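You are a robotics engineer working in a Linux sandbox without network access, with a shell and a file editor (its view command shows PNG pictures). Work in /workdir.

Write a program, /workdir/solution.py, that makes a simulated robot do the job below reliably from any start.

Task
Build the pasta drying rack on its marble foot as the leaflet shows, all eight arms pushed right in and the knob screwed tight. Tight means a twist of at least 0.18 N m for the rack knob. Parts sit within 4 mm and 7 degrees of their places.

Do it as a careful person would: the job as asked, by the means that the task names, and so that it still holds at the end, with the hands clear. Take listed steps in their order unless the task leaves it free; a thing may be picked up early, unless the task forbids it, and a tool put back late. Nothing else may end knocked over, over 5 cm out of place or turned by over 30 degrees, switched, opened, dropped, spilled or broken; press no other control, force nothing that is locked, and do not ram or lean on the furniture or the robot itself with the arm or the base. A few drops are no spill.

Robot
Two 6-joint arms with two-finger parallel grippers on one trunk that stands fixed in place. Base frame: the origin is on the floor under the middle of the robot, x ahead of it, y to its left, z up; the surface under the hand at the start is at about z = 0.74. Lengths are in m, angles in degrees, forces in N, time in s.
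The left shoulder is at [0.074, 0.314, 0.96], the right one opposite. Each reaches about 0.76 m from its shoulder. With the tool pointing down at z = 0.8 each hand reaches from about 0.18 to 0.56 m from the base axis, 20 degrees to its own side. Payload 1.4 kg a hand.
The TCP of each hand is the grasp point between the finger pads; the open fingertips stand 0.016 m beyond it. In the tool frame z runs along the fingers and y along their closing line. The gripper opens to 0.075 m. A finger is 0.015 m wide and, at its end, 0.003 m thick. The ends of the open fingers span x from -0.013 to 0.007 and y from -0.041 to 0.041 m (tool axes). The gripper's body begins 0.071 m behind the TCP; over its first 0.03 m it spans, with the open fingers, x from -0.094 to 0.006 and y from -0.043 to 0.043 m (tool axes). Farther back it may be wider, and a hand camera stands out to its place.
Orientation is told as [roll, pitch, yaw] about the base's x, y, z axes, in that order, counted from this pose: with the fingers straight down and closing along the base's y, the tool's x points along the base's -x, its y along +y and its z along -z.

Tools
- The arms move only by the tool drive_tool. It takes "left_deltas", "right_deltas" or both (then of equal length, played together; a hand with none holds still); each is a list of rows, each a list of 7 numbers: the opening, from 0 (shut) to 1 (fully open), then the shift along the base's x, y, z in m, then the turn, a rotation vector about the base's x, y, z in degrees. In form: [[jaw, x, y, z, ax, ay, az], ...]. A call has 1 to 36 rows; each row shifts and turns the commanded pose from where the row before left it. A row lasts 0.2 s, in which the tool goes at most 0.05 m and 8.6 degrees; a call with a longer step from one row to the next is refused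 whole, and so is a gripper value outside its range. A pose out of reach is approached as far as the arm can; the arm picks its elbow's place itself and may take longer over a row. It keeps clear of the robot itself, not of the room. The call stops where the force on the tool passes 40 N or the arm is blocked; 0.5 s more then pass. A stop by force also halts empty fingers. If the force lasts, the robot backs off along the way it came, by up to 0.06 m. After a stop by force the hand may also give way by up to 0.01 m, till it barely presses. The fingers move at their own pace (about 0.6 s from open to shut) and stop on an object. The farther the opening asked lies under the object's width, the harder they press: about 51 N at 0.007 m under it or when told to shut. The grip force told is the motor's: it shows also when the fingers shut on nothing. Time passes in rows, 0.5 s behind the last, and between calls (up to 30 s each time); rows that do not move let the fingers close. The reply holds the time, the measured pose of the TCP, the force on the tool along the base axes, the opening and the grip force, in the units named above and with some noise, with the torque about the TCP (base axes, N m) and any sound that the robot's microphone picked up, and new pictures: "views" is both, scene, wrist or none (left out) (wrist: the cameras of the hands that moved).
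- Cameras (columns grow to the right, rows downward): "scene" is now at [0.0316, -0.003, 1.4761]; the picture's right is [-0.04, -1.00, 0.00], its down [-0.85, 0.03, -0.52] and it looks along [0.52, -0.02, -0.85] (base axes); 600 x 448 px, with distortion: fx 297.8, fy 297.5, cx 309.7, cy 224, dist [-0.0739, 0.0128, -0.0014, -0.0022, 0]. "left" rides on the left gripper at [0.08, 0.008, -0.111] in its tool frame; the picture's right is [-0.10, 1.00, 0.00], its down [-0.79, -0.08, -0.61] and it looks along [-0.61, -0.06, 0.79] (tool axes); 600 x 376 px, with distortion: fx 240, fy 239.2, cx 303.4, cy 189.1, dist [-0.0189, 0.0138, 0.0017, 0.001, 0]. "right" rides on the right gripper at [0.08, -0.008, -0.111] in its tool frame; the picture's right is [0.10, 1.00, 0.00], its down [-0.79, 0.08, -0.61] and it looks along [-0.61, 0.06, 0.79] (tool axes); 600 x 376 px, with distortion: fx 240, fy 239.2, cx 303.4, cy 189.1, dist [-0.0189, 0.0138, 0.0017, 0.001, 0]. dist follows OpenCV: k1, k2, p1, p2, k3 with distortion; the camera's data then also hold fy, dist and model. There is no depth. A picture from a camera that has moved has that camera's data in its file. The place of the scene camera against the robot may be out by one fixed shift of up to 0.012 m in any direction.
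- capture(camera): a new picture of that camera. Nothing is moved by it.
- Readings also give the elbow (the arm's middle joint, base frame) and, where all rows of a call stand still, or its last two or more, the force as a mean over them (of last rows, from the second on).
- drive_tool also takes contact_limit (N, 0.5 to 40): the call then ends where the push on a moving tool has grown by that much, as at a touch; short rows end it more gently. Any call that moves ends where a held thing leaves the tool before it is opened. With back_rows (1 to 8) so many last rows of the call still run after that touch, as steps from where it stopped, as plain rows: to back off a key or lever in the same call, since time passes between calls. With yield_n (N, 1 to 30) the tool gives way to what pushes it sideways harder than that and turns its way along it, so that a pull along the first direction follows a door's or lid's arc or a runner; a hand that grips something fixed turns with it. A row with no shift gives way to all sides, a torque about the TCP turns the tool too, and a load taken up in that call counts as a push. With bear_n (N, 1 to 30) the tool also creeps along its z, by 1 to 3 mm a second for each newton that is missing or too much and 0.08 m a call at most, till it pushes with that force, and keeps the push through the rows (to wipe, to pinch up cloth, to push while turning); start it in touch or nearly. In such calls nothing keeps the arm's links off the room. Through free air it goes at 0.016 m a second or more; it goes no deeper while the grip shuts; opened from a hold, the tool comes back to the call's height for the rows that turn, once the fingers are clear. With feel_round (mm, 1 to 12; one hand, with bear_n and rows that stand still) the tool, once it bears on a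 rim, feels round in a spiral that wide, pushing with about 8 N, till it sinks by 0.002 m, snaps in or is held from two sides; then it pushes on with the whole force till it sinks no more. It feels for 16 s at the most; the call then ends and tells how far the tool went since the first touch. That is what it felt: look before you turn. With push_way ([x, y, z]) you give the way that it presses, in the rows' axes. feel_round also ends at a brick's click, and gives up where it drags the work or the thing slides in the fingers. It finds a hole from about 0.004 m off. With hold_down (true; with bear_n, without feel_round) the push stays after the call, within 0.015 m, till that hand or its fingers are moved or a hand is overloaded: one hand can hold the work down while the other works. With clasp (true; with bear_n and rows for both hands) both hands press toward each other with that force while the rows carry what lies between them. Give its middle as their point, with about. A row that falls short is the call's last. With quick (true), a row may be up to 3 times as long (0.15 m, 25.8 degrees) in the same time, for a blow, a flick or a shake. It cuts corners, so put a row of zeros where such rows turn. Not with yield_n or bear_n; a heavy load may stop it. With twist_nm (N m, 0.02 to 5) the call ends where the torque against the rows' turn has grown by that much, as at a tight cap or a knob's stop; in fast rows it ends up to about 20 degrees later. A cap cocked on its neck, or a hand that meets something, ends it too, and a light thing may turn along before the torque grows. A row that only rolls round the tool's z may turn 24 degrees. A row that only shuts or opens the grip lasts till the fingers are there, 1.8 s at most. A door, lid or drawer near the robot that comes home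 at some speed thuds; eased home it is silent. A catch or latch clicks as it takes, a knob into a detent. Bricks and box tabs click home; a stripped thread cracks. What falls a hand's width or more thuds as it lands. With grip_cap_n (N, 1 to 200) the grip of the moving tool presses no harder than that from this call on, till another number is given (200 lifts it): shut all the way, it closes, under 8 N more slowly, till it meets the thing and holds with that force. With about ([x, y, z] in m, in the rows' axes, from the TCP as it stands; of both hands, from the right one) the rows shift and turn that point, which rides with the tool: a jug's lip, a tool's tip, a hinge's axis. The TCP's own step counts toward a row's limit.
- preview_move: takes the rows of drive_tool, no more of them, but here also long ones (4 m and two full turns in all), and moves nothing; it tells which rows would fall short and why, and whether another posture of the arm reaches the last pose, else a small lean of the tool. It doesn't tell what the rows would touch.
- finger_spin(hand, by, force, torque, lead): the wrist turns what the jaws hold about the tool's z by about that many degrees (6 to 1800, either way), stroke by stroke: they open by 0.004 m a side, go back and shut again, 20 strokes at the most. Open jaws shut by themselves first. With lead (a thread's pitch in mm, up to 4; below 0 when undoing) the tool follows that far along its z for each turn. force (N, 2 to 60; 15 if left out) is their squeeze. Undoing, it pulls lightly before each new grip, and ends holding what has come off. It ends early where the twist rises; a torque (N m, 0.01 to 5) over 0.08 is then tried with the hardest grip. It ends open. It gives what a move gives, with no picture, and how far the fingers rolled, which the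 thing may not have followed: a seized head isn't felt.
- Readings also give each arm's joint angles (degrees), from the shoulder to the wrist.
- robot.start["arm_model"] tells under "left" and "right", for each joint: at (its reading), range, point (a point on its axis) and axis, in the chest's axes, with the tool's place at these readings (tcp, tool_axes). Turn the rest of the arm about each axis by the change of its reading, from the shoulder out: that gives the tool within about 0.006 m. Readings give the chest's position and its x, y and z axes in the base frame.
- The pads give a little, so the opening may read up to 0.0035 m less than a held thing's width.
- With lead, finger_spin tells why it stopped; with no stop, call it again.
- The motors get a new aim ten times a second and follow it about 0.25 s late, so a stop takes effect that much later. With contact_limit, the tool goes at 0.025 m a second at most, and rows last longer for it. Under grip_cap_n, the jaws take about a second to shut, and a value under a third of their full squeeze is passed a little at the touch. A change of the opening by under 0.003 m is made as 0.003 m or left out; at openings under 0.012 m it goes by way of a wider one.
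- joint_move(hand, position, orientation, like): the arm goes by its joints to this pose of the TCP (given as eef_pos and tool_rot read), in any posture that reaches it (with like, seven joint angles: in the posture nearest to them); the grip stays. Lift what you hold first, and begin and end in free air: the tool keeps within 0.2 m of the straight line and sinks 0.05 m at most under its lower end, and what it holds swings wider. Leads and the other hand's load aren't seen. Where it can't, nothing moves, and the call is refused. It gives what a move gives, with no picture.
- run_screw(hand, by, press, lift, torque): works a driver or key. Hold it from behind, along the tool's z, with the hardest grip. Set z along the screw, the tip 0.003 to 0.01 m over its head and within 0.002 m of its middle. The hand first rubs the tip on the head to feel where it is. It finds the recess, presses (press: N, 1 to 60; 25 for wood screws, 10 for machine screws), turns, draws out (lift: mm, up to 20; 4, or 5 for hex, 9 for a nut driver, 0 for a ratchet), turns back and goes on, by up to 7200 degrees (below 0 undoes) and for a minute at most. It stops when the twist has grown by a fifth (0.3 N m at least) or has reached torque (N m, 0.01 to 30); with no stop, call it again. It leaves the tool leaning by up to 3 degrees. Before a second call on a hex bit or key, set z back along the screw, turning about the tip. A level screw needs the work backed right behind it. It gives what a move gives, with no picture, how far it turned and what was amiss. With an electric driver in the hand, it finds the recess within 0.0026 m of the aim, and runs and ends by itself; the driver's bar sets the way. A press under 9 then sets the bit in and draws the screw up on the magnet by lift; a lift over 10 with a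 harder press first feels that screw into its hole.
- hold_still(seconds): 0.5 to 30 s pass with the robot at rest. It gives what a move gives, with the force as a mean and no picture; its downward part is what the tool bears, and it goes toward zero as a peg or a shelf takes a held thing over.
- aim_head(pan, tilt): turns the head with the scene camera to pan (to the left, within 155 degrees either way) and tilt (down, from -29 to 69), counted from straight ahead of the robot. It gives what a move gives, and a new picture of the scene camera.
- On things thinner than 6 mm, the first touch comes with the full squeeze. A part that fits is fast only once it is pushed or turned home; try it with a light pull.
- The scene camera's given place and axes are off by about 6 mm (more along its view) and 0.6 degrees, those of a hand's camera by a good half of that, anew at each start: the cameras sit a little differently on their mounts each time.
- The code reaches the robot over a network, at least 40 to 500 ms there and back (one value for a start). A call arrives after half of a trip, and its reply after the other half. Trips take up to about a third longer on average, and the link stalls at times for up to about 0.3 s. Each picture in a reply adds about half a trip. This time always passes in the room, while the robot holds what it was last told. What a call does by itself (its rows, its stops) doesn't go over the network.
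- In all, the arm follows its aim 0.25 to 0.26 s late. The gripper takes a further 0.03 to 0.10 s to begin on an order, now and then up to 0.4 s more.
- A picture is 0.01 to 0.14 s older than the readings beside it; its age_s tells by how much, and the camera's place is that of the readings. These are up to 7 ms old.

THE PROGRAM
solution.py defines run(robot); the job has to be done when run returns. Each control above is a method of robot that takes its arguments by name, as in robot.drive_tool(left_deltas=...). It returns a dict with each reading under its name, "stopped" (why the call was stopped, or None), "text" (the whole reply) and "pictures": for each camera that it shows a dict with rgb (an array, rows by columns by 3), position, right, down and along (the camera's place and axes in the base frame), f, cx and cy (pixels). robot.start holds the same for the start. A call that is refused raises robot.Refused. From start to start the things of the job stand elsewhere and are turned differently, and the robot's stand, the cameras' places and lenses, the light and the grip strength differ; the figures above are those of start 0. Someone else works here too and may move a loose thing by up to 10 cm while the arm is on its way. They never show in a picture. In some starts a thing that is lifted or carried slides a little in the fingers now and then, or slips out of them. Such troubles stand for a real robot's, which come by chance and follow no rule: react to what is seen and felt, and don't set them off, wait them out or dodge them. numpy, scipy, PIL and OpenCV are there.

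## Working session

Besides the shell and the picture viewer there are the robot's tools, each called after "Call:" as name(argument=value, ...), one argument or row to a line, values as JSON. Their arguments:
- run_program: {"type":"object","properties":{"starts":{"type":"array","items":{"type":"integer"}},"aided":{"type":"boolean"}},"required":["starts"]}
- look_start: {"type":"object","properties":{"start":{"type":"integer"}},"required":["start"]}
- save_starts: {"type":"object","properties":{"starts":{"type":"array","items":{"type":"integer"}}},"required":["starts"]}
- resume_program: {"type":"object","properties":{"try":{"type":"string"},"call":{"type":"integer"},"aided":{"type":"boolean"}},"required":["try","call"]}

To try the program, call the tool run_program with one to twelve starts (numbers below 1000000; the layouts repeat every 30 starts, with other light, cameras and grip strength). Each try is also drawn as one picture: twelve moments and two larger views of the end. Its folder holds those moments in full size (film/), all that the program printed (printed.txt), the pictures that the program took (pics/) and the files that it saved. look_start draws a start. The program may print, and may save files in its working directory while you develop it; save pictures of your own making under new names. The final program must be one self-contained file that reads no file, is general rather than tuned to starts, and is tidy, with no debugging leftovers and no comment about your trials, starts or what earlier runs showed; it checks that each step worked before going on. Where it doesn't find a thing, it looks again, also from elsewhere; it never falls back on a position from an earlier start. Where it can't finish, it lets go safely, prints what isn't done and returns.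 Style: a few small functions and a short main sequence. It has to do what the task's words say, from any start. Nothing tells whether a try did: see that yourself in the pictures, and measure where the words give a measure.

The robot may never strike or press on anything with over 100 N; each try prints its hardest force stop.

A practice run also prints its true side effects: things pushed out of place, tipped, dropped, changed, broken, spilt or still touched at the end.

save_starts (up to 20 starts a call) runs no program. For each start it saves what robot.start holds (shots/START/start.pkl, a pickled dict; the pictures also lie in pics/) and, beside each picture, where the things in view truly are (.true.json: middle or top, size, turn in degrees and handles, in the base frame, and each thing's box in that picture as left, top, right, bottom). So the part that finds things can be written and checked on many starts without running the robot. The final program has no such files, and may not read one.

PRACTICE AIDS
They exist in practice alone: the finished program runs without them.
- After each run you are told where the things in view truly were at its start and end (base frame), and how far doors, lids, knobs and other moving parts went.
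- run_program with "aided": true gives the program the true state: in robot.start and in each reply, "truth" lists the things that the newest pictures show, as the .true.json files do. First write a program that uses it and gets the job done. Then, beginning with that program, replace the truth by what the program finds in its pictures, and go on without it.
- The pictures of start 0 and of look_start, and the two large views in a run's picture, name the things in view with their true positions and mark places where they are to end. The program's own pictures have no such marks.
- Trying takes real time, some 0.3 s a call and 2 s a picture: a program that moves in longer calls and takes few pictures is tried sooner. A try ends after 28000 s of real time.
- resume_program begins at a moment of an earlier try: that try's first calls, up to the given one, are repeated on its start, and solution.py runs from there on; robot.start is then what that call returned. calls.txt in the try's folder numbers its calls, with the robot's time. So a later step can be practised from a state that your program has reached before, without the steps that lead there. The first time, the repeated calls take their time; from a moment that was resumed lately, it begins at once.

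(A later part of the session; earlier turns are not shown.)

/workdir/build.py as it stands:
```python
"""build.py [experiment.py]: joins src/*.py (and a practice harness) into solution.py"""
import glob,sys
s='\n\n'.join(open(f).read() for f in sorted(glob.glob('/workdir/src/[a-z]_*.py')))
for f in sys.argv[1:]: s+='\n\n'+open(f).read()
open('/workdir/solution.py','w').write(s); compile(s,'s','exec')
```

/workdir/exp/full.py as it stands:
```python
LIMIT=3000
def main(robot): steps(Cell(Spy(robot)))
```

```bash
cd /workdir && cat src/g_cell.py src/h_hand.py
```

```text
# ---------------------------------------------------------------- the robot at its table


class Trouble(Exception):
    """A step did not work out."""


class OutOfReach(Trouble):
    """An arm cannot get to where it should."""


class Lost(Trouble):
    """A part is not where it was thought to be."""

    def __init__(self, part):
        super().__init__(f"the {part.name} is not where it was")
        self.part = part


def tool_at(position, head, pitch, roll=0.0):
    """A tool pose: fingers tilted by pitch from straight down toward the heading, then rolled about themselves."""
    return frame(position, turn(Z * head) @ turn(Y * -pitch) @ TOOL_DOWN @ turn(Z * roll))


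def shifted(pose, shift):
    return frame(pose[:3, 3] + shift, pose[:3, :3])


def swung(pose, centre, angle):
    """The pose turned about the upright through a point."""
    return frame(centre, turn(Z * angle)) @ frame(-np.asarray(centre)) @ pose


def span(stops):
    """The length of a way through these postures, in degrees."""
    return np.abs(np.diff(stops, axis=0) * [1.5, 1.5, 1.5, 1, 1, 0.7]).max(1, initial=0).sum()


def short_way(first, last, free):
    """Postures that lead from the first to the last by free stretches, found by growing ways from both ends."""
    if free(first, last):
        return [first, last]
    random, trees, found = np.random.default_rng(0), ([[first]], [[last]]), []
    for attempt in range(700):
        stop = first + (last - first) * random.random() + random.normal(0, min(6 + attempt / 8, 30), 6)
        stop, links = np.clip(stop, JOINT_RANGE[:, 0] + 6, JOINT_RANGE[:, 1] - 6), []
        for ways in trees:
            way = min(ways, key=lambda way: span(way) + 1.5 * span([way[-1], stop]))
            if free(way[-1], stop):
                links.append(way + [stop])
                ways.append(links[-1])
        if len(links) == 2:
            found.append(links[0] + links[1][-2::-1])
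            if len(found) >= 8 or attempt > 200:
                break
    return min(found, key=span, default=None)


class Cell:
    """The robot's arms and cameras, and the parts found so far."""

    def __init__(self, robot):
        self.robot, self.belief = robot, Belief()
        self.left, self.right = self.arms = [Arm(self.belief, name, robot.start) for name in ("left", "right")]
        self.head = Body(self.belief, "scene")
        self.parts, self.rack, self.greys, self.awkward = [], {}, {}, [0 * Z]
        self.table = self.site = None
        self.random, self.setbacks = np.random.default_rng(0), 0
        for name, data in robot.start["pictures"].items():
            self.greys[name] = Picture(data).grey

    def on(self, holder):
        return [part for part in self.parts if part.rides_on(holder)]

    def loose(self, name=None):
        """The parts that lie about, the nearest first."""
        return sorted((part for part in self.parts if part.holder is None and name in (None, part.name)),
                      key=lambda part: part.position[0])

    def forget(self, part):
        gone = self.on(part)
        self.parts = [other for other in self.parts if other not in gone]
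        self.rack = {name: other for name, other in self.rack.items() if other not in gone}

    def other(self, arm):
        return self.left if arm is self.right else self.right

    def call(self, control, **arguments):
        try:
            reply = getattr(self.robot, control)(**arguments)
        except self.robot.Refused as refusal:
            raise Trouble(f"{control} was refused: {refusal}") from None
        for arm in self.arms:
            if arm.name + "_eef_pos" in reply:
                arm.take_readings(reply)
        for arm in self.arms:
            if arm.load and arm.gap < arm.width - 0.005:
                part, arm.load = arm.load, None
                self.forget(part)
                raise Lost(part)
        return reply

    # ------------------------------------------------------------ seeing

    def picture(self, camera):
        picture = Picture(self.call("capture", camera=camera.name)["pictures"][camera.name], self.greys[camera.name])
        self.greys[camera.name] = picture.grey
        return picture

    def view(self, camera, picture, without=None):
        back = inv(camera.pose)
        solids = [planes @ inv(back @ part.pose) for part in self.parts if part is not without
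                  for planes in part.shape.solids]
        balls = moved(np.vstack([arm.balls() for arm in self.arms]), back) + [0, 0, 0, 0.001]
        return View(picture, solids, balls[balls[:, 2] > 2.2 * balls[:, 3]])

    def measure(self, camera, picture, part, shape=None):
        """Learns from a part's outline. True if it is there, False if it is not, None if it is out of sight."""
        def relative():
            return inv(camera.pose) @ part.pose
        root, gain = self.belief.doubt(relative, part.slots ^ camera.slots)
        fit = Fit(self.view(camera, picture, part), shape or part.shape, relative(), root)
        self.fit = fit
        if fit.count < 14:
            return None
        slippery = part.shape is DOWEL and part.holder is None  # its long edges fit even when it is far off along them
        if fit.quality < (0.74 - 0.04 * self.setbacks if slippery else 0.42) or np.linalg.norm(fit.x) > 6:
            return False
        self.belief.learn(gain, fit)
        return True

    def missing(self):
        """How many parts of each kind are not accounted for."""
        counts = {name: kind.count - sum(part.name == name for part in self.parts) for name, kind in KINDS.items()}
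        return {name: count for name, count in counts.items() if count}

    def covered(self, camera, picture):
        """The pixels whose wood belongs to known parts."""
        whole = picture.silhouette([c for part in self.parts for c in part.shape.at(inv(camera.pose) @ part.pose).corners])
        return whole | band(whole, 0, 1.5)

    def survey(self):
        """Turns the head to the table, and finds the table and the parts on it."""
        reply = self.call("aim_head", pan=-8, tilt=56)
        picture = Picture(reply["pictures"]["scene"], self.greys["scene"])
        self.head.place(None, picture.pose, spreads(7, 0.6))
        self.table = table_top(picture, picture.pose)
        self.search(self.head, picture)

    def take_stock(self, camera, doubted=None):
        """Measures the loose parts in view and looks for missing ones. A doubted part is sought anew unless it is plain."""
        picture = self.picture(camera)
        for part in sorted(self.loose(), key=lambda part: part.shape is not FOOT):
            if part is doubted and (part.name.endswith("hub") or not self.measure(camera, picture, part)):
                self.forget(part)
            elif part is not doubted:
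                self.measure(camera, picture, part)
        self.search(camera, picture)

    def search(self, camera, picture):
        """Looks for missing parts in a picture, and adds them, the plainest first."""
        for least in (1.55, 1.25):
            view, covered = self.view(camera, picture), self.covered(camera, picture)
            fits = [(name, fit) for name, count in self.missing().items()
                    for fit in sightings(KINDS[name], view, camera.pose, covered, self.table, count + 3)]
            while fits:
                merits = [merit(KINDS[name], picture, fit, covered) for name, fit in fits]
                name, fit = fits[np.argmax(merits)]
                if max(merits) < least:
                    break
                self.add(name, camera.pose @ fit.pose)
                L('found', name, '%.2f' % max(merits), vs_truth(self.parts[-1]))
                self.measure(camera, picture, self.parts[-1])
                fits = [pair for pair, value in zip(fits, merits)
                        if value >= least and pair[0] in self.missing() and pair[1] is not fit]
                covered = self.covered(camera, picture)

    def add(self, name, pose):
        part = Body(self.belief, name, KINDS[name].shape)
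        if name == "marble foot":
            part.place(None, standing(*pose[:2, 3], TABLE, bearing(pose[:3, 0])), 6 * ON_TABLE * [1, 1, 0.2, 0.2, 0.2, 1])
        else:
            part.place(None, pose, 1.3 * KINDS[name].spread)
        self.parts.append(part)

    def look(self, camera, *parts):
        picture = self.picture(camera)
        return [self.measure(camera, picture, part) for part in parts]

    def confirm(self, cameras, part, *others):
        """Makes sure that at least one of the cameras sees a part where it should be."""
        if not any([self.look(camera, *others, part)[-1] for camera in cameras]):
            raise Lost(part)

    # ------------------------------------------------------------ room to move

    def clearance_test(self, arm, ignore=(), gap=None, floor=BOARD_TOP):
        """A function telling how near the arm, with what it holds, comes to anything at a tool pose."""
        held = self.on(arm)
        points = np.vstack([np.zeros((0, 3))] + [carry(inv(arm.pose) @ part.pose, part.shape.edges[::7, :3])
                                                 for part in held if part not in ignore])
        solids = [planes @ inv(part.pose) for part in self.parts if part not in held and part not in ignore
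                  for planes in part.shape.solids] + [STAND, np.array([[0, 0, 1, -floor]])]
        starts, planes = np.cumsum([0] + [len(s) for s in solids[:-1]]), np.vstack(solids)
        others = np.vstack([self.other(arm).balls() + [0, 0, 0, 0.01], column_balls(-arm.side)])
        hand = np.vstack([hand_balls(arm.gap if gap is None else gap, arm.side), np.c_[points, np.zeros(len(points))]])

        def clearance(pose):
            ends = moved(hand, pose)
            balls = np.vstack([ends, link_balls(joints_for(pose, arm.side)[0], arm.side)])
            apart = np.maximum.reduceat(balls[:, :3] @ planes[:, :3].T + planes[:, 3], starts, 1).min(1) - balls[:, 3]
            return min(apart.min(), room_between(balls, others), room_between(ends, column_balls(arm.side)))
        return clearance

    def route(self, arm, goal):
        """Tool poses to the goal along straight stretches of joint travel that keep clear of everything."""
        clearance = self.clearance_test(arm)
        ends = [(pose[:3, 3], clearance(pose) - 0.003) for pose in (arm.pose, goal)]
        farthest = max(0.72, arm.pose[0, 3] + 0.02, goal[0, 3] + 0.02)

        def stretch(a, b):
            return (linkage(joints, arm.side)[0] for joints in np.linspace(a, b, int(span([a, b]) / 4) + 2)[1:])

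        def free(a, b):
            return all(pose[0, 3] < farthest and clearance(pose) > min(
                0.022, *(room + 0.15 * np.linalg.norm(pose[:3, 3] - end) for end, room in ends))
                for pose in stretch(a, b))

        stops = short_way(*(joints_for(pose, arm.side)[0] for pose in (arm.pose, goal)), free)
        if stops is None:
            raise OutOfReach(f"no free way for the {arm.name} arm")
        return [pose for a, b in zip(stops, stops[1:]) for pose in stretch(a, b)]

    # ------------------------------------------------------------ moving

    def rows(self, arm, poses, pace):
        rows, read = [], arm.read
        for pose in poses:
            step = step_between(read, read := arm.reading_for(pose))
            count = max(1, int(np.ceil(max(np.linalg.norm(step[:3]), np.linalg.norm(step[3:]) / 180) / pace)))
            rows += [[arm.jaw, *(step / count).tolist()]] * count
        return rows

    def drive(self, arm, poses, pace=0.04, **options):
        """Takes the tool through the poses, by at most pace (m) a row. Gives the reason if it was stopped."""
        rows = self.rows(arm, poses, pace) + [[arm.jaw, 0, 0, 0, 0, 0, 0]] * 2
        for first in range(0, len(rows), 36):
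            reply = self.call("drive_tool", **{arm.name + "_deltas": rows[first:first + 36]}, **options)
            if reply["stopped"] or "out of reach" in reply["text"]:
                return reply["stopped"] or "out of reach"
        return None

    def travel(self, arm, goal):
        stopped = self.drive(arm, self.route(arm, goal))
        if stopped:
            raise Trouble(f"the {arm.name} arm was stopped: {stopped}")

    def stay(self, arm, seconds, **options):
        rows = [[arm.jaw, 0, 0, 0, 0, 0, 0]] * int(np.clip(seconds / 0.2, 1, 36))
        return self.call("drive_tool", **{arm.name + "_deltas": rows}, **options)

    def set_jaw(self, arm, gap, **options):
        arm.jaw = gap / FULL_GAP
        self.stay(arm, 0, **options)

    def park(self, arm):
        aside = tool_at((0.19, 0.56 * arm.side, 0.99), 50 * arm.side, 15)
        if np.linalg.norm(step_between(arm.pose, aside)[:3]) > 0.03:
            self.travel(arm, aside)
# ---------------------------------------------------------------- finding, taking and bringing things

IN_HAND = spreads(np.array([1.2, 0.3, 1.2]), np.array([0.4, 1.5, 0.4]))
SLIDE = spreads(np.array([2.0, 0.0, 2.0]), np.array([0.0, 3.0, 0.0]))
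LOOKOUTS = ((0.35, -0.45), (0.62, -0.4), (0.66, -0.1), (0.33, -0.12), (0.35, 0.3), (0.62, 0.35), (0.66, 0.05))


def bearing_from(arm, point):
    return bearing(point - shoulder(arm.side))


def yaw_of(part):
    return bearing(part.pose[:3, 0])


def hand_heading(pose):
    return bearing(pose[:3, 2] - pose[:3, 0])


def behind(pose, distance):
    return pose @ frame(-Z * distance)


def spare(arm, pose):
    return joints_for(arm.reading_for(pose), arm.side)[1]


def tool_for(arm, part, pose):
    """Where the tool must be for the part that it holds to be at that pose."""
    return pose @ inv(part.pose) @ arm.pose


def cheapest(cell, arm, options, ignore=(), gap=None, floor=BOARD_TOP, margin=0.002):
    """Of (cost, poses, choice) options, the choice whose poses are all in reach and have room, at least cost."""
    clearance, best = cell.clearance_test(arm, ignore, gap, floor), (np.inf, None)
    options = [(cost + cell.random.random() * 8 * cell.setbacks, poses, choice) for cost, poses, choice in options]
    for cost, poses, choice in sorted(options, key=lambda option: option[0]):
        if cost >= best[0]:
            break
        if min(joints_for(pose, arm.side)[1] for pose in poses) > -8:
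            reach = min(spare(arm, pose) for pose in poses)
            room = min(clearance(pose) for pose in poses) if reach > 2 else -1
            if room > -0.008:
                cost += 3 * max(0, 12 - reach) + 1e4 * max(0, margin - room) + 500 * max(0, margin + 0.012 - room)
                best = min(best, (cost, choice), key=lambda pair: pair[0])
    if best[1] is None:
        raise OutOfReach(f"the {arm.name} arm has no way to reach there")
    return best[1]


def glide(cell, arm, *poses, pace=0.015):
    stopped = cell.drive(arm, poses, pace)
    if stopped:
        raise Trouble(f"the {arm.name} arm was stopped: {stopped}")


def settle(cell, arm, goal, within=0.001):
    """Creeps to a goal, since the soft joints leave the tool a little off its command."""
    for share in (1.0, 0.7, 0.5, 0.5):
        miss = step_between(arm.pose, goal)
        if np.linalg.norm(miss[:3]) < within and np.linalg.norm(miss[3:]) < 700 * within:
            return
        glide(cell, arm, nudged(arm.pose, share * miss))


def watch(cell, arm, point, head, pitch, distance=0.14):
    """Puts an idle hand where its camera sees the point from about that direction."""
    options = []
    for swing, tilt, far in product((0, -15, 15, -30, 30, -45, 45, -70, 70), (0, -10, 10, -20, 20, 30), (0, 0.03, 0.06)):
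        facing = behind(tool_at(point, head + swing, pitch + tilt), distance + far)
        for aside in (0, -30, 30):
            pose = swung(facing, carry(facing, HAND_CAMERA), aside)
            options.append((abs(swing) + abs(tilt) + 400 * far + abs(aside) / 2, [pose], pose))
    arm.jaw = 1.0
    cell.travel(arm, cheapest(cell, arm, options, gap=FULL_GAP, margin=0.025))


def look_round(cell):
    """Has the cameras search the table for missing parts, from one place after another."""
    yield
    for arm in cell.arms:
        cell.park(arm)
    cell.take_stock(cell.head)
    yield
    for x, y in LOOKOUTS:
        arm, spot = cell.left if y > 0 else cell.right, np.array([x, y, TABLE])
        if arm.load is None:
            with suppress(OutOfReach):
                watch(cell, arm, spot, bearing_from(arm, spot), 25, 0.2)
                cell.take_stock(arm.camera)
                yield


def find(cell, arm, name):
    """A loose part of that name, just seen from close by. Those that gave trouble come last."""
    for _ in look_round(cell):
        for part in sorted(cell.loose(name), key=lambda part: sum(cdist([part.position], cell.awkward)[0] < 0.02))[:3]:
            middle = carry(part.pose, part.shape.edges[:, :3].mean(0))
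            watch(cell, arm, middle, bearing_from(arm, middle), 25, 0.22 if part.shape in (FOOT, POST) else 0.13)
            known = [other for other in cell.loose(name) if other is not part]
            cell.take_stock(arm.camera, part)
            new = [found for found in cell.loose(name) if found not in known]
            found = min(new, key=lambda found: np.linalg.norm(found.position - part.position), default=None)
            if found and np.linalg.norm(found.position - part.position) < 0.2:
                cell.awkward.append(found.position)
                return found
    raise Trouble(f"the {name} was not found")


def short_of(pose, distance, steep):
    """A pose on the way in: along the fingers, or more from above."""
    return shifted(pose, distance * unit(steep * Z - pose[:3, 2]))


def close_in(cell, arm, part, grip, gap, steep=0):
    """Brings the open fingers around a part, looking on the way."""
    arm.jaw = gap / FULL_GAP
    cell.travel(arm, short_of(part.pose @ grip, 0.08, steep))
    for distance in (0.04, 0.003):
        cell.confirm([arm.camera], part)
        glide(cell, arm, short_of(part.pose @ grip, distance, steep))
    settle(cell, arm, part.pose @ grip, 0.0015)


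def shut_on(cell, arm, part, grip, width):
    """Shuts the fingers on a part, which they centre and square between them."""
    off = step_between(np.eye(4), inv(arm.pose) @ part.pose @ grip) * [1, 0, 1, 0, 1, 0]
    cell.set_jaw(arm, 0.0)
    if abs(arm.gap - width) > 0.004:
        cell.set_jaw(arm, min(width + 0.015, FULL_GAP))
        raise Lost(part)
    part.place(arm, arm.pose @ nudged(np.eye(4), off) @ inv(grip), IN_HAND, about=(0, 0, 0))
    arm.load, arm.width, arm.taken_at = part, width, arm.pose


def take(cell, arm, name, grips_of, width, gap):
    """Picks up a part of that name by the best of its (cost, tool pose) grips, unless the hand holds it already."""
    if arm.load is None:
        part = find(cell, arm, name)
        floor = np.clip(part.shape.at(part.pose).edges[:, 2].min(), TABLE, BOARD_TOP)
        options = [(cost + 4 * steep, [short_of(pose, back, steep) for back in (0, 0.02, 0.045, 0.08)],
                    (inv(part.pose) @ pose, steep)) for cost, pose in grips_of(cell, part) for steep in (0, 2)]
        grip, steep = cheapest(cell, arm, options, [part], gap, floor)
        close_in(cell, arm, part, grip, gap, steep)
        shut_on(cell, arm, part, grip, width)
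        cell.drive(arm, [shifted(arm.pose, Z * 0.025), short_of(shifted(arm.pose, Z * 0.04), 0.03, steep)], 0.012)
        cell.look(arm.camera, part)
    return arm.load


def put_back(cell, arm):
    """Lays the part in a hand down where it was taken."""
    part = arm.load
    cell.travel(arm, shifted(arm.taken_at, Z * 0.04))
    glide(cell, arm, shifted(arm.taken_at, Z * 0.001), pace=0.008)
    release(cell, arm, None, part.pose, KINDS[part.name].spread, min(arm.width + 0.016, FULL_GAP))
    glide(cell, arm, behind(arm.pose, 0.06))


class Sides:
    """Takes the left hand's camera to one side of a point after the other, for a view in depth."""

    def __init__(self, cell, point, *heads):
        self.cell, self.point, self.heads = cell, point, heads

    def __iter__(self):
        self.heads = self.heads[::-1]
        for head in self.heads:
            watch(self.cell, self.cell.left, self.point, head, 40)
            L('side', round(head), round(bearing(self.point - self.cell.left.camera.position)))
            yield self.cell.left.camera


def hold_in_view(cell, cameras, part):
    """Measures the rack and a carried part, which may have slid in the fingers. The first camera has to see the part."""
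    for slide in (SLIDE, 4 * SLIDE):
        part.loosen(slide)
        seen = np.array([cell.look(camera, *cell.rack.values(), part) for camera in cameras]) == 1
        if not seen[:, :-1].any():
            raise Lost(cell.rack["marble foot"])
        if seen[0, -1]:
            return
    raise Lost(part)


class Fitting:
    """The part in a hand and its seat on a base. It goes in along a way; its tip meets the base `mouth` short of the seat."""

    def __init__(self, arm, base, seat, mouth, way=-Z, tip=0 * Z):
        self.arm, self.part, self.base, self.seat, self.mouth, self.way, self.tip = arm, arm.load, base, seat, mouth, way, tip
        self.aim = np.zeros(3)

    def tool(self, short, aside=0):
        """The tool's pose when the part is that far short of its seat."""
        return tool_for(self.arm, self.part, self.base.pose @ self.seat @ frame(self.aim + aside - self.way * short))

    def miss(self):
        """How far the tip is short of its seat, and how far it is off its way."""
        tip = carry(inv(self.base.pose @ self.seat) @ self.part.pose, self.tip) - self.tip - self.aim
        return -tip @ self.way, np.linalg.norm(np.cross(tip, self.way))


def line_up(cell, fitting, cameras, within):
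    """Brings a part to the mouth of its seat. The steps all go one way, so the joints' friction doesn't put it aside."""
    arm = fitting.arm
    fitting.aim = np.cross(fitting.way, cell.random.normal(0, 0.0003 * min(cell.setbacks, 3), 3))
    for _ in range(3):
        for ahead, looks in ((0.019, False), (0.012, True), (0.007, False), (0.003, True)):
            glide(cell, arm, fitting.tool(fitting.mouth + ahead))
            if looks:
                hold_in_view(cell, cameras, fitting.part)
        L('line up', mm(fitting.miss()), mm(step_between(arm.pose, fitting.tool(fitting.mouth + ahead))))
        if fitting.miss()[1] < within:
            return
    if fitting.miss()[1] > within + 0.001:
        raise Trouble(f"the {fitting.part.name} could not be lined up")


def lead_in(cell, fitting, eye, short, slack, sway=0.0):
    """Moves a part from the mouth until it is that far short of its seat, swaying in a growing spiral so that it doesn't
    jam. Backs out if it is seen to lag by more than the slack."""
    arm = fitting.arm
    glide(cell, arm, fitting.tool(fitting.mouth - 0.002), pace=0.003)
    spiral = [fitting.tool(short + (1 - share) * (fitting.mouth - 0.002 - short), turn(fitting.way * 1080 * share) @ Y * sway * share)
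              for share in np.linspace(0, 1, 25 if sway else 1)[1:]]
    glide(cell, arm, *spiral, fitting.tool(short), pace=0.003)
    shaken(cell, arm)
    hold_in_view(cell, [eye], fitting.part)
    L('to go', short, mm(fitting.miss()))
    if fitting.miss()[0] > short + slack:
        glide(cell, arm, fitting.tool(fitting.mouth + 0.02), pace=0.008)
        shaken(cell, arm)
        raise Trouble(f"the {fitting.part.name} caught on the way in")


def shaken(cell, arm):
    """Allows for what a touch does to the rack, whose parts have play, and to the arm."""
    cell.belief.blur(arm.play, 0.5 * arm.PLAY)
    for part in cell.rack.values():
        part.loosen(0.5 * part.slack)


def release(cell, arm, holder, pose, spread, gap, about=None):
    """Opens the fingers, and notes where the part should come to rest."""
    arm.load.place(holder, pose, spread, about)
    arm.load = None
    cell.set_jaw(arm, gap)


def draw_back(cell, arm, back, up):
    glide(cell, arm, shifted(arm.pose, up * Z - back * heading(hand_heading(arm.pose))))
```

```bash
cd /workdir && cat src/i_job.py src/j_main.py
```

```text
# ---------------------------------------------------------------- foot and post

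IN_SOCKET = spreads(0.4, np.array([0.6, 0.6, 2.5]))
ON_POST = spreads(np.array([0.5, 0.5, 0.8]), np.array([1.8, 1.8, 3.0]))
IN_HOLE = spreads(0.7, 1.5)
UPWARD = spreads(np.array([0, 0, 3.0]), 0)
POST_DROP = 0.02


def learn_arms(cell):
    """Finds the parts, and learns the arms' flaws from pictures of the foot in different postures."""
    for arm in cell.arms:
        cell.park(arm)
    cell.survey()
    for arm in cell.arms:
        foot = find(cell, arm, "marble foot")
        for swing, pitch, roll, distance in ((0, 45, 0, 0.17), (40, 60, 30, 0.14), (-40, 60, -30, 0.14),
                                             (0, 75, 0, 0.28), (-25, 30, 50, 0.13), (25, 35, -50, 0.2)):
            centre = foot.position + Z * BLOCK_TOP
            pose = behind(tool_at(centre, bearing_from(arm, centre) + swing, pitch, roll), distance)
            if spare(arm, pose) > 4 and cell.clearance_test(arm)(pose) > 0.02:
                cell.travel(arm, pose)
                cell.confirm([arm.camera], foot)
        cell.park(arm)
    cell.take_stock(cell.head)


def choose_site(cell):
    """A free place between the two boards where both hands can work."""
    left = np.median([part.position[1] for part in cell.loose("rack arm")] or [0.28])
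    right = np.median([part.position[1] for part in cell.loose("rack post")] or [-0.3])
    others = np.vstack([part.shape.at(part.pose).edges[:, :3] for part in cell.loose() if part.shape is not FOOT])

    def cost(site):
        room = cdist([site], others).min()
        return np.hypot(site[0] - 0.455, site[1] - np.clip((left + right - 0.05) / 2, -0.12, -0.03)) + 3 * max(0, 0.13 - room)
    return min((np.array([x, y, TABLE]) for x in np.arange(0.38, 0.58, 0.01) for y in np.arange(-0.2, 0.1, 0.01)), key=cost)


def place_foot(cell):
    """Slides the foot to its site, square to the right arm."""
    if cell.site is None:
        cell.site = choose_site(cell)
    arm = cell.left if cell.right.load or (cell.loose("marble foot") or [cell.right])[0].pose[1, 3] > 0.05 else cell.right
    foot = find(cell, arm, "marble foot")
    angle, options = wrap(bearing_from(cell.right, cell.site) - yaw_of(foot), 90), []
    for head in yaw_of(foot) + np.arange(0, 360, 90):
        for pitch in (25, 35, 45, 52):
            start = tool_at(foot.position + Z * 0.046, head, pitch)
            end = tool_at(cell.site + Z * 0.046, head + angle, pitch)
            options.append((pitch / 5, [start, shifted(start, Z * 0.07), end, shifted(end, Z * 0.07)], start))
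    grip = inv(foot.pose) @ cheapest(cell, arm, options, [foot], FULL_GAP)
    close_in(cell, arm, foot, grip, FULL_GAP)
    shut_on(cell, arm, foot, grip, 0.056)
    cell.look(arm.camera, foot)
    glide(cell, arm, shifted(swung(arm.pose, foot.position, angle), (cell.site - foot.position) * [1, 1, 0]), pace=0.012)
    release(cell, arm, None, standing(*foot.position[:2], TABLE, yaw_of(foot)), 2 * ON_TABLE, FULL_GAP)
    draw_back(cell, arm, 0, 0.07)
    cell.confirm([arm.camera], foot)
    if np.linalg.norm(foot.position - cell.site) > 0.03:
        raise Trouble("the foot did not come along")
    cell.rack = {"marble foot": foot}


def best_seat(cell, arm, part, base, height, period, lifts):
    """The upright pose on a base, turned as the fit allows, that suits the holding hand best."""
    options = []
    for angle in range(0, 360, period):
        seat = standing(0, 0, height, angle)
        tool = tool_for(arm, part, base.pose @ seat)
        cost = abs(wrap(hand_heading(tool) - bearing_from(arm, base.position))) / 3
        options.append((cost, [shifted(tool, Z * up) for up in lifts], seat))
    return cheapest(cell, arm, options, cell.parts)


def post_grips(cell, post):
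    """Grips between the cradles, leaning so that the arm can also stand the post up."""
    foot = cell.rack["marble foot"]
    for along in (0.104, 0.112):
        for pitch in (-12, -9, -6, -4):
            upright = tool_at(foot.position + Z * (POST_DROP + SOCKET_FLOOR + along),
                              bearing_from(cell.right, foot.position), 90 + pitch)
            if (reach := spare(cell.right, upright)) > 3:
                yield 3 * max(0, 14 - reach), tool_at(carry(post.pose, Z * along) + Z * 0.001, bearing(post.pose[:3, 2]), pitch)


def fit_post(cell):
    """Sets the post's tenon into the socket, and lets it slide home between loose fingers."""
    if not cell.rack:
        place_foot(cell)
    arm, eye, foot = cell.right, cell.left.camera, cell.rack["marble foot"]
    if "rack post" not in cell.rack:
        post = take(cell, arm, "rack post", post_grips, 0.028, 0.042)
        seat = best_seat(cell, arm, post, foot, SOCKET_FLOOR, 90, (POST_DROP, 0.06))
        fitting = Fitting(arm, foot, seat, BLOCK_TOP - SOCKET_FLOOR)
        cell.travel(arm, fitting.tool(0.06))
        sides = Sides(cell, foot.position + Z * 0.065, hand_heading(arm.pose) - 150, hand_heading(arm.pose) - 75)
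        hold_in_view(cell, sides, post)
        line_up(cell, fitting, sides, 0.001)
        lead_in(cell, fitting, eye, POST_DROP, 0.005)
        let_settle(cell, fitting, IN_SOCKET, 0.036, 0.06)
    check_seated(cell, cell.rack["rack post"])


def let_settle(cell, fitting, spread, *gaps):
    """Lets a part go, to slide onto its seat, and takes the hand away."""
    cell.rack[fitting.part.name] = fitting.part
    release(cell, fitting.arm, fitting.base, fitting.base.pose @ fitting.seat, spread, gaps[0])
    for gap in gaps[1:]:
        cell.set_jaw(fitting.arm, gap)
    draw_back(cell, fitting.arm, 0.055, 0.03)


def check_seated(cell, part):
    part.loosen(UPWARD)
    cell.confirm([cell.left.camera, cell.right.camera], part, *(other for other in cell.rack.values() if other is not part))
    L('seated', mm(part.offset))
    if part.offset[2] > 0.003:
        raise Trouble(f"the {part.name} is not down on its seat")


# ---------------------------------------------------------------- hubs, spacer, washer and knob

# height of its middle on the post, degrees after which its fit repeats, width, height of the pads over its middle
RINGS = {"light hub": (SHOULDER + 0.015, 90, 0.06, 0.005), "wooden spacer": (SHOULDER + 0.05, 30, 0.034, 0.008),
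         "dark hub": (SHOULDER + 0.085, 90, 0.06, 0.005), "wooden washer": (SHOULDER + 0.104, 30, 0.044, 0.001),
         "rack knob": (SHOULDER + 0.123, 10, 0.034, 0.0)}


def ring_grips(_, part):
    """Grips from behind and above; flatter ones, with the fingertips only, reach farther."""
    _, period, _, pads = RINGS[part.name]
    holes = 45 * (part.name == "dark hub")
    return [(cost + 2000 * up + 6 * (period == 90 and angle % 90 != holes),
             behind(part.pose @ tool_at(Z * (pads + up), angle, pitch), back))
            for angle in range(0, 360, 45 if period == 90 else 15) for up in (0, 0.003)
            for cost, pitch, back in ((0, 48, 0.006), (6, 42, 0.006), (5, 53, 0.006), (20, 34, 0.005), (25, 56, 0.012),
                                      (50, 56, 0.018))]


def bring_over_post(cell, name, rise=0.0):
    """Takes a part and holds it in line with the post, just over its stud."""
    arm, eye, post = cell.right, cell.left.camera, cell.rack["rack post"]
    height, period, width, _ = RINGS[name]
    part = take(cell, arm, name, ring_grips, width, min(width + 0.018, FULL_GAP))
    mouth = POST_TOP - part.shape.edges[:, 2].min() - height - rise
    seat = best_seat(cell, arm, part, post, height + rise, period, (min(mouth, 0.03), mouth + 0.025))
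    fitting = Fitting(arm, post, seat, mouth)
    cell.travel(arm, fitting.tool(mouth + 0.025))
    watch(cell, cell.left, carry(post.pose, Z * (POST_TOP - 0.02)), hand_heading(arm.pose) - 90, 65)
    hold_in_view(cell, [eye, arm.camera], part)
    line_up(cell, fitting, [eye, arm.camera], 0.0007)
    return fitting


def slip_on(cell, name):
    """Leads a ring down the post as far as the hand has room, and lets it go."""
    arm = cell.right
    if name not in cell.rack:
        fitting = bring_over_post(cell, name)
        clearance = cell.clearance_test(arm, [fitting.part])
        lowest = next((up for up in np.arange(0.001, 0.06, 0.002) if clearance(fitting.tool(up)) > 0.002), 0.06)
        lead_in(cell, fitting, cell.left.camera, min(lowest, fitting.mouth - 0.012), 0.007)
        let_settle(cell, fitting, ON_POST, min(arm.width + 0.02, FULL_GAP))
    check_seated(cell, cell.rack[name])


def set_knob(cell):
    """Sets the knob onto the stud, down to where its thread begins."""
    if "rack knob" not in cell.rack:
        fitting = bring_over_post(cell, "rack knob", 0.008)
        lead_in(cell, fitting, cell.left.camera, -0.003, 0.0055)
        let_settle(cell, fitting, spreads(0.5, 1.0), 0.045)
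    check_seated(cell, cell.rack["rack knob"])


def tighten_knob(cell):
    """Turns the knob stroke by stroke, until two strokes in a row end against its twist."""
    arm, post, knob = cell.right, cell.rack["rack post"], cell.rack["rack knob"]
    middle, stops = bearing_from(arm, post.position), 0

    def grip(head):
        return behind(tool_at(knob.position - Z * 0.001, head, 48), 0.004)
    close_in(cell, arm, knob, inv(knob.pose) @ grip(middle), 0.045)
    for _ in range(40):
        cell.drive(arm, [grip(head) for head in np.linspace(hand_heading(arm.pose), middle + 50, 15)], 0.045)
        cell.set_jaw(arm, 0.0)
        if abs(arm.gap - 0.034) > 0.004:
            raise Lost(knob)
        stopped = cell.drive(arm, [grip(head) for head in np.linspace(middle + 50, middle - 50, 45 if stops else 22)[1:]],
                             0.045, twist_nm=0.3)
        turned = middle + 50 - hand_heading(arm.pose)
        L('stroke', round(turned), stopped, G.reply['right_torque'])
        stops = stops + 1 if stopped and "torque" in stopped else 0
        cell.set_jaw(arm, 0.045)
        knob.rest = shifted(knob.rest, -Z * min(THREAD_PITCH * turned / 360, knob_gap(cell) + 0.0005))
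        if stops >= 2 and turned < 25:
            break
    draw_back(cell, arm, 0.05, 0.03)
    knob.loosen(UPWARD)
    cell.confirm([cell.left.camera, arm.camera], knob, cell.rack["dark hub"], cell.rack["wooden washer"])
    L('knob gap', knob_gap(cell))
    if stops < 2 or knob_gap(cell) > 0.002:
        raise Trouble("the knob is not tight")


def knob_gap(cell):
    return (inv(cell.rack["wooden washer"].pose) @ cell.rack["rack knob"].pose)[2, 3] - 0.019


# ---------------------------------------------------------------- the arms

SHORT_AT_MOST = 0.0033
DROOP = frame(X * 0.07, turn(Y * -3)) @ frame(-X * 0.07)


def holes_of(hub):
    """The seats of a hub's four arms; their x runs into the holes."""
    skew = 45 if hub.name == "dark hub" else 0
    return [standing(0, 0, 0, skew + 90 * k) @ frame(X * (HUB_FACE + ARM_END - HOLE_DEPTH), turn(Z * 180))
            for k in range(4)]


def dowel_in(cell, hub, seat):
    return next((part for part in cell.on(hub) if np.linalg.norm(part.position - carry(hub.pose, seat[:3, 3])) < 0.04), None)


def dowel_grips(_, dowel):
    """Grips behind the middle, from either end."""
    return [(abs(pitch - 45) + abs(lean) / 2 + 2000 * up,
             behind(frame(dowel.position - 0.025 * tip, turn(tip * lean)) @ tool_at(Z * up, bearing(tip), pitch), 0.005))
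            for tip in (dowel.pose[:3, 0], -dowel.pose[:3, 0]) for pitch in (38, 45, 50)
            for lean in range(-30, 31, 10) for up in (0, 0.002, 0.005, 0.008)]


def take_dowel(cell):
    """Takes a dowel, and counts its x toward the fingertips and its z upward from them."""
    arm = cell.left
    dowel = take(cell, arm, "rack arm", dowel_grips, 0.012, 0.026)
    tip = dowel.pose[:3, 0] * np.sign(dowel.pose[:3, 0] @ arm.pose[:3, 2])
    up = unit(np.cross(tip, arm.pose[:3, 1]))
    dowel.rest = dowel.rest @ frame(rotation=dowel.pose[:3, :3].T @ np.c_[tip, np.cross(up, tip), up])
    return dowel


def turn_rack(cell, last, angle):
    """Turns the rack by its top, by a stroke that ends with the hand at about that heading."""
    arm, foot = cell.right, cell.rack["marble foot"]
    handle = cell.rack.get("dark hub", cell.rack["rack post"])
    height, gap = (SPINDLE_TOP - 0.016, 0.04) if handle.shape is POST else (0.009, FULL_GAP)
    flats = 90 * round((last - min(angle, 90) - yaw_of(handle)) / 90)
    close_in(cell, arm, handle, behind(tool_at(Z * height, flats, 48), 0.004), gap)
    cell.set_jaw(arm, 0.0)
    angle, start, centre = min(angle, 97), arm.pose, foot.position
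    home = np.clip(cell.site - centre, -0.015, 0.015) * [1, 1, 0]
    cell.drive(arm, [shifted(swung(start, centre, share * (angle + 5)), share * home)
                     for share in np.linspace(0, 1, int(abs(angle) / 5.5) + 2)[1:]], 0.034)
    cell.drive(arm, [swung(arm.pose, centre, -3)])
    angle = wrap(hand_heading(arm.pose) - hand_heading(start)) - 2
    foot.place(None, standing(*(centre + home)[:2], TABLE, yaw_of(foot) + angle), ON_TABLE * [4, 4, 0.4, 0.8, 0.8, 4])
    for part in cell.on(foot):
        part.jostle()
    cell.set_jaw(arm, gap)
    glide(cell, arm, behind(arm.pose, 0.05))


def present(cell, hub, seats):
    """Turns the nearest of these holes toward the left hand, and has the right hand watch it. Gives its seat."""
    dark = hub.name == "dark hub"
    last = bearing_from(cell.right, cell.site) + (50 if dark else 42)
    way = last - (135 if dark else 90)
    for _ in range(5):
        angle, seat = min((((way - bearing((hub.pose @ seat)[:3, 0]) + 20) % 360 - 20, seat) for seat in seats),
                          key=lambda pair: pair[0])
        if abs(angle) < 14:
            break
        turn_rack(cell, last, angle)
    head = bearing((hub.pose @ seat)[:3, 0])
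    options = [(400 * far + abs(pitch - 48) - 200 * up, [pose], pose)
               for far, pitch, up in product((0.07, 0.1, 0.13, 0.16), (48, 56, 64), (0.045, 0.02, 0))
               for pose in [behind(tool_at(hub.position + Z * up, head + 90, pitch), far)]]
    cell.right.jaw = 0.4
    cell.travel(cell.right, cheapest(cell, cell.right, options, gap=0.03, margin=0.008))
    cell.confirm([cell.right.camera], hub, cell.rack["rack post"], cell.rack["marble foot"])
    return seat


def short_by(dowel, hub, seat):
    """How far a dowel is from the bottom of its hole."""
    return -(inv(hub.pose @ seat) @ dowel.pose)[0, 3]


def gauge(cell, camera, picture, dowel, seat):
    """Measures how deep a dowel sits, by its free end."""
    dowel.loosen(np.r_[0.003 * np.abs(seat[:3, 0]), 0, 0, 0])
    return [cell.measure(camera, picture, dowel, shape) for shape in (FREE_END, DOWEL)]


def push_home(cell, fitting):
    """Pushes the held dowel in, so far that the rack's play is taken up, and lets go."""
    arm, eye, hub, dowel, seat = cell.left, cell.right.camera, fitting.base, fitting.part, fitting.seat
    glide(cell, arm, fitting.tool(-0.008), pace=0.003)
    L('pushed', mm(fitting.miss()))
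    release(cell, arm, hub, hub.pose @ seat @ DROOP, IN_HOLE, 0.03, about=carry(seat, X * 0.07))
    glide(cell, arm, behind(arm.pose, 0.06))
    shaken(cell, arm)
    picture = cell.picture(eye)
    cell.measure(eye, picture, hub)
    seen = gauge(cell, eye, picture, dowel, seat) + cell.look(arm.camera, hub, dowel)[1:]
    L('in', mm(-(inv(hub.pose @ seat) @ dowel.pose)[:3, 3]))
    if not any(seen):
        cell.forget(dowel)
        raise Lost(dowel)


def fit_dowel(cell, hub, seats):
    arm, eye = cell.left, cell.right.camera
    dowel = take_dowel(cell)
    fitting = Fitting(arm, hub, present(cell, hub, seats), HOLE_DEPTH, X, X * ARM_END)
    cell.travel(arm, shifted(fitting.tool(0.06), Z * 0.02))
    hold_in_view(cell, [eye, arm.camera], dowel)
    line_up(cell, fitting, [eye, arm.camera], 0.001)
    lead_in(cell, fitting, eye, 0.005, 0.008, sway=0.0025)
    push_home(cell, fitting)
    cell.setbacks = 0


def push_again(cell, hub, seats):
    arm, seat = cell.left, present(cell, hub, seats)
    dowel, grip = dowel_in(cell, hub, seat), behind(tool_at(-0.025 * X, 0, 45), 0.005)
    close_in(cell, arm, dowel, grip, 0.03)
    shut_on(cell, arm, dowel, grip, 0.012)
    cell.look(arm.camera, dowel)
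    push_home(cell, Fitting(arm, hub, seat, HOLE_DEPTH, X, X * ARM_END))


def fit_arms(cell, name, limit=0.0017):
    """Fills the holes of a hub, and pushes again on any arm that stands out."""
    hub = cell.rack[name]
    for _ in range(14):
        dowels = [(dowel_in(cell, hub, seat), seat) for seat in holes_of(hub)]
        short = [seat for dowel, seat in dowels if dowel and short_by(dowel, hub, seat) > limit]
        empty = [seat for dowel, seat in dowels if dowel is None]
        if short and cell.left.load is None:
            push_again(cell, hub, short)
            limit = min(limit + 0.0005, SHORT_AT_MOST)
        elif empty:
            fit_dowel(cell, hub, empty)
        else:
            return
    raise Trouble(f"not all arms are right in the {name}")


def check_arms(cell):
    """Looks at the whole rack from above, and sees to any arm that is not right in."""
    for arm in cell.arms:
        cell.park(arm)
    picture = cell.picture(cell.head)
    for part in cell.rack.values():
        cell.measure(cell.head, picture, part)
    for name in ("light hub", "dark hub"):
        hub = cell.rack[name]
        for seat in holes_of(hub):
            dowel = dowel_in(cell, hub, seat)
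            if dowel and gauge(cell, cell.head, picture, dowel, seat) == [False, False]:
                cell.forget(dowel)
            L('check', dowel and round(1000 * short_by(dowel, hub, seat), 1))
    for name in ("light hub", "dark hub"):
        fit_arms(cell, name, SHORT_AT_MOST)
# ---------------------------------------------------------------- the job

STEPS = (("finding the parts", learn_arms), ("placing the foot", place_foot), ("the post", fit_post),
         ("the light hub", slip_on, "light hub"), ("the lower arms", fit_arms, "light hub"),
         ("the spacer", slip_on, "wooden spacer"), ("the dark hub", slip_on, "dark hub"),
         ("the upper arms", fit_arms, "dark hub"), ("the washer", slip_on, "wooden washer"),
         ("the knob", set_knob), ("tightening the knob", tighten_knob), ("the last check of the arms", check_arms))


def back_off(cell, arm):
    """Frees a hand from whatever it is near, keeping what it carries."""
    if arm.load is None and arm.jaw == 0:
        cell.set_jaw(arm, min(arm.gap + 0.015, FULL_GAP))
    clearance = cell.clearance_test(arm)
    if clearance(arm.pose) < 0.02:
        ways = [behind(arm.pose, 0.05), shifted(arm.pose, Z * 0.05),
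                shifted(arm.pose, -0.05 * heading(hand_heading(arm.pose)))]
        cell.drive(arm, [max(ways, key=lambda pose: clearance(pose) + min(spare(arm, pose), 0))], 0.012)


def persist(cell, step, *arguments):
    """Does a step, beginning it anew after a setback."""
    cell.setbacks = 0
    for _ in range(20):
        try:
            return step(cell, *arguments)
        except Trouble as trouble:
            L('TROUBLE', repr(trouble), [f.name for f in traceback.extract_tb(trouble.__traceback__)][1:])
            reason = str(trouble)
            if isinstance(trouble, Lost) and list(cell.rack.values()) == [trouble.part]:
                cell.rack = {}
        for arm in cell.arms:
            with suppress(Trouble):
                back_off(cell, arm)
                if arm.load and cell.setbacks % 3 == 2:
                    put_back(cell, arm)
        cell.setbacks += 1
        if cell.setbacks > 6:
            break
    raise Trouble(reason)


def clear_hands(cell):
    for arm in cell.arms:
        with suppress(Trouble):
            back_off(cell, arm)
            if arm.load:
                put_back(cell, arm)
            cell.park(arm)


def run(robot):
    cell = Cell(robot)
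    for index, (_, step, *arguments) in enumerate(STEPS):
        try:
            persist(cell, step, *arguments)
        except Trouble as trouble:
            print(f"Stopped: {trouble}. Not done:", ", ".join(title for title, *_ in STEPS[index:]))
            break
    else:
        print("The rack is built: all eight arms are in and the knob is tight.")
    clear_hands(cell)
```

```bash
cd /workdir && sed -i 's/LIMIT=3000/LIMIT=4000/' exp/full.py && python3 build.py exp/harness.py exp/full.py && cp -r src src_old4 && (timeout 4200 bash -c 'while true; do echo $(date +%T) $(free -m | sed -n 2p); sleep 60; done' > tmp/mem.log 2>&1 &) ; df -h . | tail -1
```

```text
/dev/vda        252G   10G   72G  13% /
```

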